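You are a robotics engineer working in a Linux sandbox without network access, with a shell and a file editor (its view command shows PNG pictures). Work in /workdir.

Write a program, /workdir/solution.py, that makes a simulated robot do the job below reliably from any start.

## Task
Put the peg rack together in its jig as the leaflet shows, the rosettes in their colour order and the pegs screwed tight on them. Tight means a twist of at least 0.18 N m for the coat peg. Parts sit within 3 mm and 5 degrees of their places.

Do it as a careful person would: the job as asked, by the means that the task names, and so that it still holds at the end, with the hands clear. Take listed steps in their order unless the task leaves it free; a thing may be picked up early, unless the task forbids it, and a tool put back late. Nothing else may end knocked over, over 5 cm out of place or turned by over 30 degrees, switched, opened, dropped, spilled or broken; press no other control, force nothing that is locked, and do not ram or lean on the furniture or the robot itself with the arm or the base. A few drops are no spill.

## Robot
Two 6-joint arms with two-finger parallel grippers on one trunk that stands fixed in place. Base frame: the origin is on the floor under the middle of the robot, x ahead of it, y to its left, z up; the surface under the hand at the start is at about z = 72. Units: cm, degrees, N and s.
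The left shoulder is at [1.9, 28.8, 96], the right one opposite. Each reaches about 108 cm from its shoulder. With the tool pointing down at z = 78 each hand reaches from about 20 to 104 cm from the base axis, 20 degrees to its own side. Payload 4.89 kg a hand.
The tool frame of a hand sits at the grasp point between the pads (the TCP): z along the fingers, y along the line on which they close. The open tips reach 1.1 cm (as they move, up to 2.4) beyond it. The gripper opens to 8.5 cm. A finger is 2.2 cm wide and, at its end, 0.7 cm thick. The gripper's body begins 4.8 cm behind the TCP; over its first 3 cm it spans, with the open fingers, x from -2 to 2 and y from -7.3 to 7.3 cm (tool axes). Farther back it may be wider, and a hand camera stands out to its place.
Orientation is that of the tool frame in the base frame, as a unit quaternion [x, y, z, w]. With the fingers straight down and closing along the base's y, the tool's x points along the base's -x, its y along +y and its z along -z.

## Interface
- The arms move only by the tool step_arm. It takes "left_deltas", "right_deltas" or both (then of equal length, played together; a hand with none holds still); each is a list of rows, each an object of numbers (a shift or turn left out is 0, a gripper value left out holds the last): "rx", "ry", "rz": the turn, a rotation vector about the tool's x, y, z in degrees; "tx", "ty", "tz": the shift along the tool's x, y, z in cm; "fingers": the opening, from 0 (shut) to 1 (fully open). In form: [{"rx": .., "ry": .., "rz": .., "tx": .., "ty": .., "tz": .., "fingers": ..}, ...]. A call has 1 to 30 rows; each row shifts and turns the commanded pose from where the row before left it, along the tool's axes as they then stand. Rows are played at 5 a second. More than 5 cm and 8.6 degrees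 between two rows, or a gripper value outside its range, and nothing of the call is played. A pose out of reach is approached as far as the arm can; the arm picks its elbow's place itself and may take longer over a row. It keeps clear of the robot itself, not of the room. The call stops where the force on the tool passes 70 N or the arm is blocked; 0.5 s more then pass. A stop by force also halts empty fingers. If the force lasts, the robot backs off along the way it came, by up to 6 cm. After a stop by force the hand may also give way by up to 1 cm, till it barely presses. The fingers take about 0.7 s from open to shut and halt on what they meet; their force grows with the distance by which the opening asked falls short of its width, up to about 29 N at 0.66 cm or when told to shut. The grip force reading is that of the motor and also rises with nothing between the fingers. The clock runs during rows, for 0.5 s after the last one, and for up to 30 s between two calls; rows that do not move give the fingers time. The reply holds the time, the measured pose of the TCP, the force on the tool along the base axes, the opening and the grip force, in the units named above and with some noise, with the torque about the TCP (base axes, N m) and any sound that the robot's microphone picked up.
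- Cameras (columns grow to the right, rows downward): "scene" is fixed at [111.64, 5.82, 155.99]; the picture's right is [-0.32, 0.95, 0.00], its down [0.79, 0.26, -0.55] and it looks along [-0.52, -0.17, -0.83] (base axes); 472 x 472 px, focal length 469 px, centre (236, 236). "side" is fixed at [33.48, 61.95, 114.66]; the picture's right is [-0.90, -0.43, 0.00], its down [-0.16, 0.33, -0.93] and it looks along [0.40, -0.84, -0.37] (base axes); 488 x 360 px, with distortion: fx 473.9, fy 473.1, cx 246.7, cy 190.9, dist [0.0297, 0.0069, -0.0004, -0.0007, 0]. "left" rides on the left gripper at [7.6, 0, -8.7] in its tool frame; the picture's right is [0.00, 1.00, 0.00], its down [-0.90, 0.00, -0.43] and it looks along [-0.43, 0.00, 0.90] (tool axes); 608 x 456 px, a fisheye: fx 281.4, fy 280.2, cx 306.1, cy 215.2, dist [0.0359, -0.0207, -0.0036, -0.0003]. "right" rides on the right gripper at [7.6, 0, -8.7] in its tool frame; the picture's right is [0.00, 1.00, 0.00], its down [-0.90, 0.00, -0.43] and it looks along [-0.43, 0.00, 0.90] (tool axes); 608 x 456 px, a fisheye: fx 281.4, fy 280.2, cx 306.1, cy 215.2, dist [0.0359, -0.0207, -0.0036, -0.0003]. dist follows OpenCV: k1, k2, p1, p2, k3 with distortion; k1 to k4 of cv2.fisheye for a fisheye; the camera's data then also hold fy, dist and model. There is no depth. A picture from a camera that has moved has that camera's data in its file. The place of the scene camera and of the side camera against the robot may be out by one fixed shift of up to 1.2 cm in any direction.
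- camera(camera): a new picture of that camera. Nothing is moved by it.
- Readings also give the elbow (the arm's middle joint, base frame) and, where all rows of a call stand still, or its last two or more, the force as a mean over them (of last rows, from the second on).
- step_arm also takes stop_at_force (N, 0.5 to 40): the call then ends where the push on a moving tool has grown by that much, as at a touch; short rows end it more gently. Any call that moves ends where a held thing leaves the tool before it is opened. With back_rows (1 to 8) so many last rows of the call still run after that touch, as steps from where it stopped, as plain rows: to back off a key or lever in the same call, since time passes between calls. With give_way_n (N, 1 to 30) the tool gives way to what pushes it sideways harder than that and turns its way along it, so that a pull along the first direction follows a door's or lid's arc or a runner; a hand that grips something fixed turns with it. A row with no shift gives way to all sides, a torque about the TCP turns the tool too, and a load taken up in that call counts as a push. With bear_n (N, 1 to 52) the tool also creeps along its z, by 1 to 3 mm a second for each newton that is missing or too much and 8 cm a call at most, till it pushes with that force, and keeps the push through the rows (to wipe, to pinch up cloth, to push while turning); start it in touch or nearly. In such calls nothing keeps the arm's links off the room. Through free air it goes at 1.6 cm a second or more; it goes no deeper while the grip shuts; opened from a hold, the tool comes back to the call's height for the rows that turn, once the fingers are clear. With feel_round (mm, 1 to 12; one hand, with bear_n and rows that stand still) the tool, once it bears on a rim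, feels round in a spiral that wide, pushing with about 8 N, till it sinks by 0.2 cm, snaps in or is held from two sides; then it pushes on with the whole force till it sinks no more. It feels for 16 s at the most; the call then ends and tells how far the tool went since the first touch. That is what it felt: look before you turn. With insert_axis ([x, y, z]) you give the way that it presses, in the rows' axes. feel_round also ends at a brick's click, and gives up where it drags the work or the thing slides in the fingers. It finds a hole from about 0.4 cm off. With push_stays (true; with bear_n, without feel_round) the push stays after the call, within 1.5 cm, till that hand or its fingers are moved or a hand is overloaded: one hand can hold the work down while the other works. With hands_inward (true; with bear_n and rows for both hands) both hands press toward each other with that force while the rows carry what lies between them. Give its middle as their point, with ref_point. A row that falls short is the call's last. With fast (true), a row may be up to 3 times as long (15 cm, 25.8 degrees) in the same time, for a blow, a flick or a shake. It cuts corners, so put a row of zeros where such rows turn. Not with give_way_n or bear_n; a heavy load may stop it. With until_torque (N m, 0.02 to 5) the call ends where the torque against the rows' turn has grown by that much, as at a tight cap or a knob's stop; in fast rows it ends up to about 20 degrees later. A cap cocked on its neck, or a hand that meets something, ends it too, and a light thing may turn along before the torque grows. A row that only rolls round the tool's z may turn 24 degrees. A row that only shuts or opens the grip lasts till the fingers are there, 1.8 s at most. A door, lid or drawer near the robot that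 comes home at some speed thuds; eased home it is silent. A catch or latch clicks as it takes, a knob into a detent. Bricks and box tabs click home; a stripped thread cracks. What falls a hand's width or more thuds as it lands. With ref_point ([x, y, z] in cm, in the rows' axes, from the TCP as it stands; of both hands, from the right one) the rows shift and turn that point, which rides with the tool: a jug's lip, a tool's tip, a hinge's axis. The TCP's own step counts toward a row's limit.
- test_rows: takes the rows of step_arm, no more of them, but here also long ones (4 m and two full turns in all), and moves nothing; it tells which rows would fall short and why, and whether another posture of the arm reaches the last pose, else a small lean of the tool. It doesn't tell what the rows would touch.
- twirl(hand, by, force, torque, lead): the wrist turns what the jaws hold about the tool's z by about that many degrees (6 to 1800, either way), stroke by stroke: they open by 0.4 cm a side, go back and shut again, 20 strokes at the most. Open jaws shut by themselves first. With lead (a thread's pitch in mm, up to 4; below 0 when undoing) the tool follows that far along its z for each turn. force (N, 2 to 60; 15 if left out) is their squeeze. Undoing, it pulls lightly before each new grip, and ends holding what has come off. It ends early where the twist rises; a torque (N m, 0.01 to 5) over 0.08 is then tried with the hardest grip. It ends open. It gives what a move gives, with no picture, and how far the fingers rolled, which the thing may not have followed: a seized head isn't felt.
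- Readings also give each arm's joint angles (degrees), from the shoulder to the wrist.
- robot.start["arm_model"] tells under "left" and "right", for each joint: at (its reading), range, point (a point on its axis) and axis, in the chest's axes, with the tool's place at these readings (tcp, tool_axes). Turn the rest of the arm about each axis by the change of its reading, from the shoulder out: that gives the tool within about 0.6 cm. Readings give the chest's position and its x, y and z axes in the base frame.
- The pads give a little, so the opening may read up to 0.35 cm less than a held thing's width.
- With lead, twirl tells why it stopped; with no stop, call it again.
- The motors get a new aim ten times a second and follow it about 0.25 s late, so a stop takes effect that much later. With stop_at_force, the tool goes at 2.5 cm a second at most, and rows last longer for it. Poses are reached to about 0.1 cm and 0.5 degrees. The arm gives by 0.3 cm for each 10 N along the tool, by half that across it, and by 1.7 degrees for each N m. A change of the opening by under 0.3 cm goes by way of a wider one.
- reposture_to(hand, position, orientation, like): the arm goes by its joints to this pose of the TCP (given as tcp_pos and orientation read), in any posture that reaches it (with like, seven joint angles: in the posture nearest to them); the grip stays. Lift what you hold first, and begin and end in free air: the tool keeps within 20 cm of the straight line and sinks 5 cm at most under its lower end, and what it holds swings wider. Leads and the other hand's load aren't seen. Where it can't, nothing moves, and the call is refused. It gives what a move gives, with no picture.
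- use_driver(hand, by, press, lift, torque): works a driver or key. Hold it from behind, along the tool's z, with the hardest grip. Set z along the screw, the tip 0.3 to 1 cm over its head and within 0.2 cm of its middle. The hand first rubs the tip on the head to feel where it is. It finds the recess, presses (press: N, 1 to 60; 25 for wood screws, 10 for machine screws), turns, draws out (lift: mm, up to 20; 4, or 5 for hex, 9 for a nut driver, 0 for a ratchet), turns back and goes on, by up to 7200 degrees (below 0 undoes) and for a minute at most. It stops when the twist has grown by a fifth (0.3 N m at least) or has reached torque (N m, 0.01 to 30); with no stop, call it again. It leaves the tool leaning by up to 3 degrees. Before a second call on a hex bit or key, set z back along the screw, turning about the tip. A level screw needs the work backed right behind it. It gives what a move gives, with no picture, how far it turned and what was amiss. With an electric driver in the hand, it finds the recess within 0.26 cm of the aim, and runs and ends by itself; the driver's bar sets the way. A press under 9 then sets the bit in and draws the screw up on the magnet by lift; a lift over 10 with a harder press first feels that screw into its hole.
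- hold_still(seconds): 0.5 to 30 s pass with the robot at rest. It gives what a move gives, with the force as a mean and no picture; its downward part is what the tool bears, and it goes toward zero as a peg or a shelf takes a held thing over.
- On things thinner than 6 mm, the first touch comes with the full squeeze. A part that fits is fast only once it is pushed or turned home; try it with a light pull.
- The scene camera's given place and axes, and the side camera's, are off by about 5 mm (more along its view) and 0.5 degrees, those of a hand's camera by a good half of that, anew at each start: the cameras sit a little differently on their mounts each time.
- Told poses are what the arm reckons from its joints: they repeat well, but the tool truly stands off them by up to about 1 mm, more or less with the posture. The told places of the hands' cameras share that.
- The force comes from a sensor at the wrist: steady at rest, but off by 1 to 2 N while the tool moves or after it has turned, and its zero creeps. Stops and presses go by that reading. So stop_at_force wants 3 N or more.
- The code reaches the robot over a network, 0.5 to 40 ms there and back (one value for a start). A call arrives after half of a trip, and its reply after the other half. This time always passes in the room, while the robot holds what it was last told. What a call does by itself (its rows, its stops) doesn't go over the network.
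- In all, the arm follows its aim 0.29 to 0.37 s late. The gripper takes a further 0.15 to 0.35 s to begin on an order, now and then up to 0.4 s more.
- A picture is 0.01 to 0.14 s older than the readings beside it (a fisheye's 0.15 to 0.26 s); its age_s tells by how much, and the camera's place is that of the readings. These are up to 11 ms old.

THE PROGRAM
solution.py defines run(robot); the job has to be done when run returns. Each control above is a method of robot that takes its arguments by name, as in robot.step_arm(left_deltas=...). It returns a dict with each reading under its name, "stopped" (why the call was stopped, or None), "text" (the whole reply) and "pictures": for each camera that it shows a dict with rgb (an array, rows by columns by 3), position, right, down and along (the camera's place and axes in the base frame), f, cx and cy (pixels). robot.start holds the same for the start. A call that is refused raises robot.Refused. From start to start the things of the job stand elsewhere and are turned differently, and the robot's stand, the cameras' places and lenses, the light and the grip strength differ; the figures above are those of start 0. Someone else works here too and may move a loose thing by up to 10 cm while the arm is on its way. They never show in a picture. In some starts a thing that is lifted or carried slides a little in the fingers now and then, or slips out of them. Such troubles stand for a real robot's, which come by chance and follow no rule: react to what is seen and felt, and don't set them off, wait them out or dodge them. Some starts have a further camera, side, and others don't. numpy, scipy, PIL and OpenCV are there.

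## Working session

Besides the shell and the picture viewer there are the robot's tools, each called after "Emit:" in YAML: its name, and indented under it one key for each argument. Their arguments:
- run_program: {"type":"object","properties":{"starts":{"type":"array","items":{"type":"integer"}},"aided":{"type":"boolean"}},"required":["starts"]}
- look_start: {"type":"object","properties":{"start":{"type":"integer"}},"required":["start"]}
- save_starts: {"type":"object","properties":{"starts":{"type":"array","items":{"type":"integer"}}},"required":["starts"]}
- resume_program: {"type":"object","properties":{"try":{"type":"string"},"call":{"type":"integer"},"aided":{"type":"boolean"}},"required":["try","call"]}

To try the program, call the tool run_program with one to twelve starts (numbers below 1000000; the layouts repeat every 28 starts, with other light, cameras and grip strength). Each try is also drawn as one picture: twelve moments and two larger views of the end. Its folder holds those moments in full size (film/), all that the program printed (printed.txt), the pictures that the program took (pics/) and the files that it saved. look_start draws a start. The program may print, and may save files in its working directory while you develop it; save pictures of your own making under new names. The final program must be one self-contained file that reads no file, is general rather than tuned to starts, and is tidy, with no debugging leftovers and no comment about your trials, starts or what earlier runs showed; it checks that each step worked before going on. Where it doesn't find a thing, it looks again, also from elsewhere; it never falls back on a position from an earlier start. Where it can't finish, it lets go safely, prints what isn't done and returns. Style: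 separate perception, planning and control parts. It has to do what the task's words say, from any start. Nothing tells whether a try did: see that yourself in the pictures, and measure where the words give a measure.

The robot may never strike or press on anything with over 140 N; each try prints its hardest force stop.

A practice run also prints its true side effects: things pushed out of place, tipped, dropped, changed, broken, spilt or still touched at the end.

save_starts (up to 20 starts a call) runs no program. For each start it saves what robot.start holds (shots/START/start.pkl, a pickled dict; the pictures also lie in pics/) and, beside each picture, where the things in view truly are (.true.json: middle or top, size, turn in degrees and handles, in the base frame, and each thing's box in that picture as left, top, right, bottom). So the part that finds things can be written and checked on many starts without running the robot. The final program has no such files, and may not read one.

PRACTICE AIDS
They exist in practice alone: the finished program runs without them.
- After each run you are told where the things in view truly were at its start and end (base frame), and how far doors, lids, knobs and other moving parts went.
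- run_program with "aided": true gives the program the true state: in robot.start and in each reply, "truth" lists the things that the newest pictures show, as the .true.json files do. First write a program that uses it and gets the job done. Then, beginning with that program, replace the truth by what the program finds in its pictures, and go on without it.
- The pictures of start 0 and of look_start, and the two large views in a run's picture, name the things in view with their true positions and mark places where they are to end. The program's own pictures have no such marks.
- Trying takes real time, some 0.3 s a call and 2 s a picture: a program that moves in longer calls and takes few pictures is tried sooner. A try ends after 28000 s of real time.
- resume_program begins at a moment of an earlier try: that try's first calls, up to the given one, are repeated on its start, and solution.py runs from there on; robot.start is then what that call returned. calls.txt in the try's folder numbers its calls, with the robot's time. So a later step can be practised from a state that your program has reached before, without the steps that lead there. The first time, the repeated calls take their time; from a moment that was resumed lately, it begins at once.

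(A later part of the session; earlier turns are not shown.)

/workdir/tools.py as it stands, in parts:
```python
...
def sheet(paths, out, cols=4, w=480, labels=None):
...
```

```bash
cd /workdir && ls -la . src runs | head -100 && cat src/a_model.py
```

```text
.:
total 60
drwxr-xr-x  8 agent agent 4096 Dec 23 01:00 .
drwxr-xr-x 22 root  root  4096 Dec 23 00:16 ..
-rw-r--r--  1 agent agent 3099 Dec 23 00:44 base.py
-rw-r--r--  1 agent agent 3028 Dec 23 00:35 cam.py
drwxr-xr-x  2 agent agent 4096 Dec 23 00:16 pics
drwxr-xr-x 17 agent agent 4096 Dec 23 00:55 runs
drwxr-xr-x 30 agent agent 4096 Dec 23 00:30 shots
-rw-r--r--  1 agent agent 4478 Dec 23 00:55 solution.py
drwxr-xr-x  2 agent agent 4096 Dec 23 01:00 src
drwxr-xr-x  3 agent agent 4096 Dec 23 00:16 start0
-rw-r--r--  1 agent agent 3440 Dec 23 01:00 t_cal.py
drwxr-xr-x  2 agent agent 4096 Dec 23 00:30 tmp
-rw-r--r--  1 agent agent 1092 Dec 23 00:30 tools.py

runs:
total 68
drwxr-xr-x 17 agent agent 4096 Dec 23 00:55 .
drwxr-xr-x  8 agent agent 4096 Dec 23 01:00 ..
drwxr-xr-x  3 agent agent 4096 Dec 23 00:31 003_start21
drwxr-xr-x  4 agent agent 4096 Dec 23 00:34 004_start0
drwxr-xr-x  4 agent agent 4096 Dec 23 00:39 005_start0
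drwxr-xr-x  4 agent agent 4096 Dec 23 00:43 006_start12
drwxr-xr-x  4 agent agent 4096 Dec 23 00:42 006_start22
drwxr-xr-x  4 agent agent 4096 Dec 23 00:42 006_start48
drwxr-xr-x  4 agent agent 4096 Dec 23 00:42 006_start5
drwxr-xr-x  4 agent agent 4096 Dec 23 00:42 006_start51
drwxr-xr-x  4 agent agent 4096 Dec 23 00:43 006_start54
drwxr-xr-x  4 agent agent 4096 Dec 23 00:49 007_start0
drwxr-xr-x  4 agent agent 4096 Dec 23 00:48 007_start15
drwxr-xr-x  4 agent agent 4096 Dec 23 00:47 007_start19
drwxr-xr-x  4 agent agent 4096 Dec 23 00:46 007_start27
drwxr-xr-x  4 agent agent 4096 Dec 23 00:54 008_start0
drwxr-xr-x  4 agent agent 4096 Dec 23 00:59 009_start0

src:
total 12
drwxr-xr-x 2 agent agent 4096 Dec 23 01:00 .
drwxr-xr-x 8 agent agent 4096 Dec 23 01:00 ..
-rw-r--r-- 1 agent agent 2699 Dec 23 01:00 a_model.py
"""Assembles the peg rack: rosettes, pegs, brackets and shelf, in the leaflet's order.

The file has five parts: geometry, perception, planning, control and the job itself.
Lengths are in cm, angles in degrees, and a pose is a 4 x 4 matrix in the base frame.
"""
import itertools
from dataclasses import dataclass, field
from functools import cached_property, lru_cache

import cv2
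import numpy as np
from scipy.ndimage import map_coordinates
from scipy.spatial.transform import Rotation


class Trouble(Exception):
    """A step did not work out; the message says how."""


# ======================================================================================
# Geometry: poses, and the shapes of the kit, the jig and the hand
# ======================================================================================

X, Y, Z = np.eye(3)


def shift(x=0.0, y=0.0, z=0.0):
    pose = np.eye(4)
    pose[:3, 3] = x, y, z
    return pose


def turn(axis, degrees=1.0):
    pose = np.eye(4)
    pose[:3, :3] = cv2.Rodrigues(np.asarray(axis, float) * np.radians(degrees))[0]
    return pose


def inverse(pose):
    return np.linalg.inv(pose)


def apply(pose, points):
    return np.asarray(points, float) @ pose[:3, :3].T + pose[:3, 3]


def attitude(pose):
    """The pose's turn without its shift."""
    return shift(*-pose[:3, 3]) @ pose


def turn_vector(pose):
    return Rotation.from_matrix(pose[:3, :3]).as_rotvec(degrees=True)


def nudge(six):
    """The pose that a shift and a turn vector make."""
    return shift(*six[:3]) @ turn(six[3:])


def unit(vectors):
    return vectors / (np.linalg.norm(vectors, axis=-1, keepdims=True) + 1e-12)


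def distance(a, b):
    return float(np.linalg.norm(a[:3, 3] - b[:3, 3]))


def angle_between(a, b):
    return float(np.degrees(np.arctan2(np.linalg.norm(np.cross(a, b)), np.dot(a, b))))


def swing(a, b):
    """The turn vector of the shortest turn from direction a to direction b."""
    return unit(np.cross(a, b)) * angle_between(a, b)


def tilt_of(pose):
    return angle_between(pose[:3, 2], Z)


def wrapped(degrees):
    return (degrees + 180.0) % 360.0 - 180.0


# The rack's frame lies in the middle of the back's upper face: x toward the shelf, z up.
TABLE_GUESS = 72.0
TABLE_Z, PLATE_Z = -2.7, -1.8
BACK = (-6.0, 6.0, -20.0, 20.0)
PLATE = (-15.5, 11.5, -32.0, 32.0)
STUD_X, STUD_YS, STUD_TOP = -2.8, (13.5, 5.5, -5.5, -13.5), 1.8
BRACKET_X, BRACKET_YS = 1.25, (18.0, 0.0, -18.0)
SHELF_X, SHELF_TAB_YS = 4.2, (9.4, -9.4)
TAB_DEPTH = 1.4
SLOTS = ([(BRACKET_X - 1.3, BRACKET_X + 1.3, y - 0.47, y + 0.47) for y in BRACKET_YS]
         + [(SHELF_X - 0.47, SHELF_X + 0.47, y - 3.0, y + 3.0) for y in SHELF_TAB_YS])
DOWN = turn(Y, 180)
```

```bash
cd /workdir && cat cam.py base.py tools.py t_cal.py
```

```text
import numpy as np, cv2
from scipy.spatial.transform import Rotation as Rot
class Cam:
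    def __init__(s,p):
        s.rgb=p.get('rgb'); s.pos=np.array(p['position'],float)
        M=np.array([p['right'],p['down'],p['along']],float).T
        u,_,vt=np.linalg.svd(M); s.R=u@vt
        s.fx=p['f']; s.fy=p.get('fy',p['f']); s.cx=p['cx']; s.cy=p['cy']; s.model=p.get('model'); s.k=np.array(p.get('dist',[0]*5),float)
    def project(s,P):
        q=(np.asarray(P,float)-s.pos)@s.R
        x,y,z=q[...,0],q[...,1],q[...,2]
        if s.model=='fisheye':
            r=np.hypot(x,y)+1e-12; t=np.arctan2(r,z); t2=t*t; k=s.k
            td=t*(1+t2*(k[0]+t2*(k[1]+t2*(k[2]+t2*k[3]))))
            td=np.where(t>1.35,10,td)
            a,b=x*td/r,y*td/r
        else:
            z=np.maximum(z,1e-3); a,b=x/z,y/z
            if s.model:
                k=s.k; r2=a*a+b*b; g=1+r2*(k[0]+r2*(k[1]+r2*k[4]))
                a,b=a*g+2*k[2]*a*b+k[3]*(r2+2*a*a), b*g+k[2]*(r2+2*b*b)+2*k[3]*a*b
        return np.stack([a*s.fx+s.cx,b*s.fy+s.cy],-1)
    def ray(s,uv):
        uv=np.asarray(uv,float); a=(uv[...,0]-s.cx)/s.fx; b=(uv[...,1]-s.cy)/s.fy
        if s.model=='fisheye':
            td=np.hypot(a,b)+1e-12; t=td.copy(); k=s.k
            for _ in range(20):
                t2=t*t; t=td/(1+t2*(k[0]+t2*(k[1]+t2*(k[2]+t2*k[3]))))
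            d=np.stack([a/td*np.sin(t),b/td*np.sin(t),np.cos(t)],-1)
        else:
            x,y=a,b
            if s.model:
                k=s.k
                for _ in range(20):
                    r2=x*x+y*y; g=1+r2*(k[0]+r2*(k[1]+r2*k[4]))
                    x,y=(a-2*k[2]*x*y-k[3]*(r2+2*x*x))/g,(b-k[2]*(r2+2*y*y)-2*k[3]*x*y)/g
            d=np.stack([x,y,np.ones_like(x)],-1); d/=np.linalg.norm(d,axis=-1,keepdims=True)
        return d@s.R.T
    def hit(s,uv,z):
        d=s.ray(uv); return s.pos+d*((z-s.pos[2])/d[...,2:3])
    def sample(s,P,img=None):
        uv=s.project(P).astype(np.float32)
        return cv2.remap(s.rgb if img is None else img,uv[...,0],uv[...,1],cv2.INTER_CUBIC)
    def ortho(s,c,xr,yr,z,res):
        """x up, y left"""
        xs=np.arange(xr[1],xr[0],-1/res); ys=np.arange(yr[1],yr[0],-1/res)
        X,Y=np.meshgrid(xs,ys,indexing='ij')
        return s.sample(np.stack([X+c[0],Y+c[1],np.full_like(X,z)],-1))
    def plane(s,o,u,v,w,h,res):
        U,V=np.meshgrid(np.arange(0,w,1/res),np.arange(0,h,1/res))
        return s.sample(np.array(o)+U[...,None]*np.array(u)+V[...,None]*np.array(v))
def bright(im,g=0.6):
    return (255*(im/255.)**g).astype(np.uint8)
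def grid(im,xr,yr,res,step=1):
    im=im.copy()
    for x in np.arange(np.ceil(xr[0]),xr[1],step):
        r=int(round((xr[1]-x)*res)); im[r:r+1,::4]=(0,255,255); cv2.putText(im,'%g'%x,(0,r),0,.4,(255,255,255),1)
    for y in np.arange(np.ceil(yr[0]),yr[1],step):
        r=int(round((yr[1]-y)*res)); im[::4,r:r+1]=(0,255,255); cv2.putText(im,'%g'%y,(r,10),0,.35,(255,255,255),1)
    return im
def save(n,im): cv2.imwrite('tmp/'+n+'.png',np.ascontiguousarray(im[...,::-1]) if im.ndim==3 else im)
import numpy as np, cv2, pickle
from scipy.spatial.transform import Rotation as Rot
DOWN=np.array([[-1.,0,0],[0,1,0],[0,0,-1]])
def rot(axis,deg): 
    a=np.array({'x':[1,0,0],'y':[0,1,0],'z':[0,0,1]}[axis] if isinstance(axis,str) else axis,float)
    return Rot.from_rotvec(a/np.linalg.norm(a)*np.radians(deg)).as_matrix()
class Arm:
    def __init__(s,robot,hand):
        s.r=robot;s.h=hand;s.take(robot.start); s.cp=s.p.copy(); s.cR=s.R.copy()
    def take(s,o):
        s.o=o
        s.p=np.array(o[s.h+'_tcp_pos'],float); s.R=Rot.from_quat(o[s.h+'_orientation']).as_matrix()
        s.f=np.array(o[s.h+'_contact_force']); s.w=o[s.h+'_grip_width']; s.m=np.array(o[s.h+'_moment'])
    def rows(s,p,R,step=3.,turn=8.,fingers=None):
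        p=np.array(p,float)
        rv=Rot.from_matrix(s.cR.T@R).as_rotvec()
        n=max(1,int(np.ceil(max(np.linalg.norm(p-s.cp)/step,np.degrees(np.linalg.norm(rv))/turn))))
        out=[];d=(p-s.cp)/n
        for i in range(n):
            t=s.cR.T@d; r=np.degrees(rv)/n
            row=dict(tx=t[0],ty=t[1],tz=t[2],rx=r[0],ry=r[1],rz=r[2])
            row={k:float(v) for k,v in row.items()}
            if fingers is not None: row['fingers']=fingers
            out.append(row); s.cp=s.cp+d; s.cR=s.cR@Rot.from_rotvec(rv/n).as_matrix()
        return out
    def play(s,rows,**k):
        for i in range(0,len(rows),30):
            o=s.r.step_arm(**{s.h+'_deltas':rows[i:i+30]},**k); s.take(o)
            if o['stopped']: print('STOP',o['stopped']); s.cp=s.p.copy(); s.cR=s.R.copy(); break
        return o
    def go(s,p,R=None,step=3.,fingers=None,**k):
        R=s.cR if R is None else R
        o=s.play(s.rows(p,R,step,fingers=fingers),**k)
        print(s.h,'go',np.round(p,2),'err',np.round(s.p-p,3),np.round(np.degrees(Rot.from_matrix(s.R@R.T).as_rotvec()),2),'f',s.f,'t',o['clock'])
        return o
def short(o,h):
    return ' | '.join(l for l in o['text'].split('\n') if not l.startswith(('left_' if h=='right' else 'right_','chest',h+'_joint',h+'_elbow')) and 'joints allow' not in l).replace(h+'_','')
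def tr(o,name):
    return [(t['centre'],t.get('tilt'),t.get('yaw')) for t in o.get('truth',{}) if name in t['name']]
def both(robot,L,R,pl,Rl,pr,Rr,still=2):
    a=L.rows(pl,Rl,4.);b=R.rows(pr,Rr,4.)
    n=max(len(a),len(b))+still
    a+=[{}]*(n-len(a));b+=[{}]*(n-len(b))
    for i in range(0,n,30):
        o=robot.step_arm(left_deltas=a[i:i+30],right_deltas=b[i:i+30])
        if o['stopped']: print(o['stopped'])
    L.take(o);R.take(o)
    for A in (L,R):
        if np.linalg.norm(A.p-A.cp)>.4: print('short',A.h,A.p-A.cp,o['text'][-300:]); A.cp=A.p.copy();A.cR=A.R.copy()
    return o
SH=[]
def snap(robot,A,name=None,still=True):
    if still: A.play([{}]*2)
    o=robot.camera(camera=A.h); p=o['pictures'][A.h]; p['hand']=A.h; p['tcp']=A.p;p['quat']=A.o[A.h+'_orientation'];p['truth']=o.get('truth');p['w']=A.w;SH.append(p)
    pickle.dump(SH,open('shots.pkl','wb'))
    print('shot',len(SH)-1,tr(o,name) if name else '')
    return o
def say(A,tag=''): print('>>',tag,short(A.o,A.h))
def sync(A): A.cp=A.p.copy();A.cR=A.R.copy()
import cv2, numpy as np, pickle, json, glob, os
def up(path, s, out, box=None):
    im=cv2.imread(path)
    if box: im=im[box[1]:box[3],box[0]:box[2]]
    cv2.imwrite(out, cv2.resize(im,None,fx=s,fy=s,interpolation=cv2.INTER_CUBIC))
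def sheet(paths, out, cols=4, w=480, labels=None):
    ims=[]
    for i,p in enumerate(paths):
        im=cv2.imread(p) if isinstance(p,str) else p
        s=w/im.shape[1]
        im=cv2.resize(im,None,fx=s,fy=s,interpolation=cv2.INTER_AREA if s<1 else cv2.INTER_CUBIC)
        if labels: cv2.putText(im,str(labels[i]),(5,20),0,0.7,(0,255,255),2)
        ims.append(im)
    h=max(i.shape[0] for i in ims)
    rows=(len(ims)+cols-1)//cols
    S=np.zeros((rows*h,cols*w,3),np.uint8)
    for i,im in enumerate(ims):
        S[(i//cols)*h:(i//cols)*h+im.shape[0],(i%cols)*w:(i%cols)*w+min(w,im.shape[1])]=im[:,:w]
    cv2.imwrite(out,S)
def truth(i):
    T={}
    for f in glob.glob(f'shots/{i}/pics/000_*.true.json'):
        for t in json.load(open(f))['things']:
            T[(t['name'],tuple(t.get('centre',t.get('top',[0]))))]=t
    return list(T.values())
exec(open('src/a_model.py').read())
import pickle,time,sys
from cam import Cam,save,bright
def rim(rect,z,step=1.0):
    x0,x1,y0,y1=rect; P=[];N=[];T=[]
    for a,b,n in (((x0,y0),(x0,y1),-X),((x1,y0),(x1,y1),X),((x0,y0),(x1,y0),-Y),((x0,y1),(x1,y1),Y)):
        a=np.array([*a,z]);b=np.array([*b,z]);k=max(1,int(np.linalg.norm(b-a)/step))
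        t=(np.arange(k)+.5)/k
        P+=list(a+t[:,None]*(b-a));N+=[n]*k;T+=[unit(b-a)]*k
    return np.array(P),np.array(N),np.array(T)
class V(Cam):
    def __init__(s,p,mode):
        super().__init__(p); s.told=np.eye(4); s.told[:3,:3]=s.R; s.told[:3,3]=s.pos
        if mode=='tcp':
            t=np.eye(4);t[:3,:3]=Rotation.from_quat(p['quat']).as_matrix();t[:3,3]=p['tcp']
            s.told=t@shift(7.62,0,-8.68)@turn(Y,-25.5)@turn(Z,90)
        f=cv2.GaussianBlur(s.rgb.astype(np.float32),(0,0),.7)
        s.lum=np.log(f@np.array([.4,.5,.1],np.float32)+20)
        l=np.log(cv2.GaussianBlur(f,(0,0),1.2)+10); s.warm=l[...,0]-l[...,2]
    def set(s,m): T=s.told@m; s.R=T[:3,:3]; s.pos=T[:3,3]
def samp(img,uv): return map_coordinates(img,[uv[...,1],uv[...,0]],order=1,mode='nearest')
def edges(v,img,B,P,N,T,rng):
    uv=v.project(apply(B,P)); t=unit(v.project(apply(B,P+.05*T))-uv); n=np.stack([t[:,1],-t[:,0]],1)
    n*=np.sign(((v.project(apply(B,P+.05*N))-uv)*n).sum(1))[:,None]
    s=np.arange(-rng-1.5,rng+1.6,.5)
    pr=samp(img,uv[:,None,None]+s[None,:,None,None]*n[:,None,None]+np.arange(-2,3)[None,None,:,None]*t[:,None,None]).mean(2)
    g=pr[:,4:]-pr[:,:-4]; s=s[2:-2]
    k=np.argmax(g[:,1:-1]*np.exp(-.5*(s[1:-1]/rng)**2),1)+1; i=np.arange(len(k))
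    a,b,c=g[i,k-1],g[i,k],g[i,k+1]
    off=s[k]+.5*np.clip(.5*(a-c)/np.minimum(a-2*b+c,-1e-6),-1,1)
    ok=(b>.08)&(uv[:,0]>5)&(uv[:,0]<603)&(uv[:,1]>5)&(uv[:,1]<450)&(np.hypot(uv[:,0]-306,uv[:,1]-215)<290)
    ok&=(uv[:,1]<245)|((abs(uv[:,0]-306)<65)&(uv[:,1]<350))
    return P[ok],(uv+off[:,None]*n)[ok],n[ok]
def calib(views,B,verbose=False):
    m=np.zeros(6);b=np.zeros(6)
    sig=np.array([.4,.4,.4,.6,.6,.6,3,3,.01,.1,.1,5,.5])
    x=np.zeros(13)
    PNT=rim(BACK,0,.6)
    for rng,ch in ((14,'warm'),(8,'warm'),(4,'lum'),(2.5,'lum'),(2,'lum')):
        obs=[]
        for v in views:
            v.set(nudge(x[:6])); img=getattr(v,ch)
            if ch=='warm':
                ref=np.median(samp(img,v.project(apply(B,rim((-9,8,-25,25),PLATE_Z)[0])))); img=np.minimum(img,ref)
            obs.append(edges(v,img,B@nudge(x[6:12]),*PNT,rng))
        def res(x):
            r=[]
            for v,(P,uv,n) in zip(views,obs):
                v.set(nudge(x[:6])); r.append(((v.project(apply(B@nudge(x[6:12]),P))-uv)*n).sum(1)+x[12])
            return r
        for it in range(5):
            r=np.concatenate(res(x)); J=np.stack([(np.concatenate(res(x+d*1e-3))-r)/1e-3 for d in np.eye(13)],1)
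            c=rng/5*(2 if it<2 else 1); w=1/(1+(r/c)**2)/c**2/10
            x=x-np.linalg.solve(J.T@(J*w[:,None])+np.diag(sig**-2),J.T@(w*r)+x/sig**2)
    return x,res(x),obs
if __name__=='__main__':
  np.set_printoptions(precision=2,suppress=True,linewidth=200)
  for s in (5,12,22,48,54,51):
    D=pickle.load(open(f'runs/006_start{s}/shots.pkl','rb'))
    for h in ('left','right'):
        for mode in ('cam','tcp'):
            views=[V(p,mode) for p in D['shots'] if p['hand']==h]
            x,r,obs=calib(views,shift(*D['c'][:2],74.7))
            print(s,h,mode,x[:6],x[6:],np.array([np.median(abs(a)) for a in r]))
```

```bash
cd /workdir && cat solution.py; cat shots/0/pics/*scene*.true.json | python3 -c "
import json,sys
d=json.load(sys.stdin)
print(type(d))
for t in (d if isinstance(d,list) else d.get('things',d)): print(t)
"
```

```text
import numpy as np, cv2, pickle
from scipy.spatial.transform import Rotation as Rot
DOWN=np.array([[-1.,0,0],[0,1,0],[0,0,-1]])
def rot(axis,deg): 
    a=np.array({'x':[1,0,0],'y':[0,1,0],'z':[0,0,1]}[axis] if isinstance(axis,str) else axis,float)
    return Rot.from_rotvec(a/np.linalg.norm(a)*np.radians(deg)).as_matrix()
class Arm:
    def __init__(s,robot,hand):
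        s.r=robot;s.h=hand;s.take(robot.start); s.cp=s.p.copy(); s.cR=s.R.copy()
    def take(s,o):
        s.o=o
        s.p=np.array(o[s.h+'_tcp_pos'],float); s.R=Rot.from_quat(o[s.h+'_orientation']).as_matrix()
        s.f=np.array(o[s.h+'_contact_force']); s.w=o[s.h+'_grip_width']; s.m=np.array(o[s.h+'_moment'])
    def rows(s,p,R,step=3.,turn=8.,fingers=None):
        p=np.array(p,float)
        rv=Rot.from_matrix(s.cR.T@R).as_rotvec()
        n=max(1,int(np.ceil(max(np.linalg.norm(p-s.cp)/step,np.degrees(np.linalg.norm(rv))/turn))))
        out=[];d=(p-s.cp)/n
        for i in range(n):
            t=s.cR.T@d; r=np.degrees(rv)/n
            row=dict(tx=t[0],ty=t[1],tz=t[2],rx=r[0],ry=r[1],rz=r[2])
            row={k:float(v) for k,v in row.items()}
            if fingers is not None: row['fingers']=fingers
            out.append(row); s.cp=s.cp+d; s.cR=s.cR@Rot.from_rotvec(rv/n).as_matrix()
        return out
    def play(s,rows,**k):
        for i in range(0,len(rows),30):
            o=s.r.step_arm(**{s.h+'_deltas':rows[i:i+30]},**k); s.take(o)
            if o['stopped']: print('STOP',o['stopped']); s.cp=s.p.copy(); s.cR=s.R.copy(); break
        return o
    def go(s,p,R=None,step=3.,fingers=None,**k):
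        R=s.cR if R is None else R
        o=s.play(s.rows(p,R,step,fingers=fingers),**k)
        print(s.h,'go',np.round(p,2),'err',np.round(s.p-p,3),np.round(np.degrees(Rot.from_matrix(s.R@R.T).as_rotvec()),2),'f',s.f,'t',o['clock'])
        return o
def short(o,h):
    return ' | '.join(l for l in o['text'].split('\n') if not l.startswith(('left_' if h=='right' else 'right_','chest',h+'_joint',h+'_elbow')) and 'joints allow' not in l).replace(h+'_','')
def tr(o,name):
    return [(t['centre'],t.get('tilt'),t.get('yaw')) for t in o.get('truth',{}) if name in t['name']]
def both(robot,L,R,pl,Rl,pr,Rr,still=2):
    a=L.rows(pl,Rl,4.);b=R.rows(pr,Rr,4.)
    n=max(len(a),len(b))+still
    a+=[{}]*(n-len(a));b+=[{}]*(n-len(b))
    for i in range(0,n,30):
        o=robot.step_arm(left_deltas=a[i:i+30],right_deltas=b[i:i+30])
        if o['stopped']: print(o['stopped'])
    L.take(o);R.take(o)
    for A in (L,R):
        if np.linalg.norm(A.p-A.cp)>.4: print('short',A.h,A.p-A.cp,o['text'][-300:]); A.cp=A.p.copy();A.cR=A.R.copy()
    return o
SH=[]
def snap(robot,A,name=None,still=True):
    if still: A.play([{}]*2)
    o=robot.camera(camera=A.h); p=o['pictures'][A.h]; p['hand']=A.h; p['tcp']=A.p;p['quat']=A.o[A.h+'_orientation'];p['truth']=o.get('truth');p['w']=A.w;SH.append(p)
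    pickle.dump(SH,open('shots.pkl','wb'))
    print('shot',len(SH)-1,tr(o,name) if name else '')
    return o
def say(A,tag=''): print('>>',tag,short(A.o,A.h))
def sync(A): A.cp=A.p.copy();A.cR=A.R.copy()
def run(robot):
    R=Arm(robot,'right')
    def s(tag): print(tag,R.o['clock'],R.o['right_joint angles'][-1],R.p,R.w,'m',R.m,'f',R.f,[l for l in R.o['text'].split('\n') if not l.startswith(('left','right','chest','clock'))])
    def pg(): 
        o=robot.camera(camera='right'); print([t for t in tr(o,'peg') if t[0][2]>77])
    s('start')
    R.play([{'fingers':.5}]);s('open')
    for i in range(3):
        R.play([{'rz':24}]*4);s('free turn')
    for i in range(2):
        R.play([{}]*3);s('still')
    R.play([{'rz':-24}]*12);s('free back')
    R.play([{'rz':24}]*12,until_torque=.1);s('free turn ut')
    R.play([{}]*3);s('still')
    R.play([{'rz':-24}]*12);s('free back')
    R.play([{'fingers':0}]);s('shut')
    R.play([{'rz':20}]*8,until_torque=.1);s('turn');pg()
    R.play([{'fingers':.5}]);s('open')
    R.play([{'fingers':0}]);s('shut')
    for i in range(9):
        R.play([{'rz':1.5}]*2+[{}]);s('step')
    pg()
    R.play([{'fingers':.5}]);s('open')
    R.take(robot.twirl(hand='right',by=90,force=25,torque=0.24,lead=1.0));sync(R);s('twirl');pg()
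    R.take(robot.twirl(hand='right',by=90,force=25,torque=0.3,lead=1.0));sync(R);s('twirl');pg()
    R.take(robot.twirl(hand='right',by=90,force=25,torque=0.6,lead=1.0));sync(R);s('twirl');pg()
    R.play([{'fingers':0}]);s('shut')
    for i in range(9):
        R.play([{'rz':-1}]*2+[{}]);s('undo')
    pg()
<class 'dict'>
{'name': 'red rosette', 'centre': [74.5, 19.0, 74.3], 'size': [3.6, 3.6, 0.8], 'yaw': -90.0, 'tilt': 0, 'foot_top_z': [73.9, 74.7], 'box': [356, 331, 377, 351]}
{'name': 'yellow rosette', 'centre': [62.5, 19.0, 74.3], 'size': [3.6, 3.6, 0.8], 'yaw': -90.0, 'tilt': 0, 'foot_top_z': [73.9, 74.7], 'box': [367, 276, 386, 295]}
{'name': 'green rosette', 'centre': [80.5, 19.0, 74.3], 'size': [3.6, 3.6, 0.8], 'yaw': -90.0, 'tilt': 0, 'foot_top_z': [73.9, 74.7], 'box': [351, 361, 372, 383]}
{'name': 'blue rosette', 'centre': [68.5, 19.0, 74.3], 'size': [3.6, 3.6, 0.8], 'yaw': -90.0, 'tilt': 0, 'foot_top_z': [73.9, 74.7], 'box': [362, 303, 382, 322]}
{'name': 'shelf bracket', 'centre': [61.5, 1.0, 76.5], 'size': [4.8, 0.9, 7.2], 'yaw': -90.0, 'tilt': 0, 'foot_top_z': [72.9, 80.1], 'box': [277, 237, 302, 261]}
{'name': 'shelf bracket', 'centre': [61.5, -8.0, 76.5], 'size': [4.8, 0.9, 7.2], 'yaw': -90.0, 'tilt': 0, 'foot_top_z': [72.9, 80.1], 'box': [235, 226, 259, 250]}
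{'name': 'shelf bracket', 'centre': [61.5, -17.0, 76.5], 'size': [4.8, 0.9, 7.2], 'yaw': -90.0, 'tilt': 0, 'foot_top_z': [72.9, 80.1], 'box': [193, 214, 218, 239]}
{'name': 'rack shelf', 'centre': [83.3, -8.0, 77.1], 'size': [39.0, 0.9, 8.4], 'yaw': -90.0, 'tilt': 0, 'foot_top_z': [72.9, 81.3], 'box': [106, 293, 323, 376]}
{'name': 'coat peg', 'centre': [61.7, -39.5, 75.7], 'size': [2.8, 2.8, 5.6], 'yaw': 100.0, 'tilt': 0, 'foot_top_z': [72.9, 78.5], 'box': [99, 193, 115, 216]}
{'name': 'coat peg', 'centre': [74.9, -36.6, 75.7], 'size': [2.8, 2.8, 5.6], 'yaw': -34.0, 'tilt': 0, 'foot_top_z': [72.9, 78.5], 'box': [81, 246, 99, 270]}
{'name': 'coat peg', 'centre': [56.7, -31.6, 74.8], 'size': [2.8, 2.8, 5.6], 'yaw': 90.0, 'tilt': 0, 'foot_top_z': [72.0, 77.6], 'box': [144, 187, 157, 210]}
{'name': 'coat peg', 'centre': [82.1, -33.5, 75.7], 'size': [2.8, 2.8, 5.6], 'yaw': -86.0, 'tilt': 0, 'foot_top_z': [72.9, 78.5], 'box': [77, 281, 97, 304]}
{'name': 'rack back', 'centre': [73.5, -8.0, 74.7], 'size': [40.0, 12.0, 3.6], 'yaw': -90.0, 'tilt': 0, 'foot_top_z': [72.9, 76.5], 'box': [121, 243, 337, 355]}
{'name': 'rack jig', 'centre': [71.5, -8.0, 73.3], 'size': [64.0, 27.0, 2.7], 'yaw': -90.0, 'tilt': 0, 'foot_top_z': [72.0, 74.7], 'box': [55, 200, 403, 409]}
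```

```bash
cd /workdir && python3 -c "
from tools import *
sheet(['shots/5/pics/000_scene.png','shots/5/pics/000_left.png','shots/5/pics/000_right.png','shots/0/pics/000_side.png'],'tmp/a.png',2,800)
D=pickle.load(open('runs/006_start5/shots.pkl','rb'))
sheet([np.ascontiguousarray(p['rgb'][...,::-1]) for p in D['shots']],'tmp/b.png',4,500,[str(i)+p['hand'] for i,p in enumerate(D['shots'])])
"; ls shots/5/pics
```

```text
000_left.json
000_left.png
000_left.true.json
000_right.json
000_right.png
000_right.true.json
000_scene.json
000_scene.png
000_scene.true.json
000_side.json
000_side.png
000_side.true.json
```

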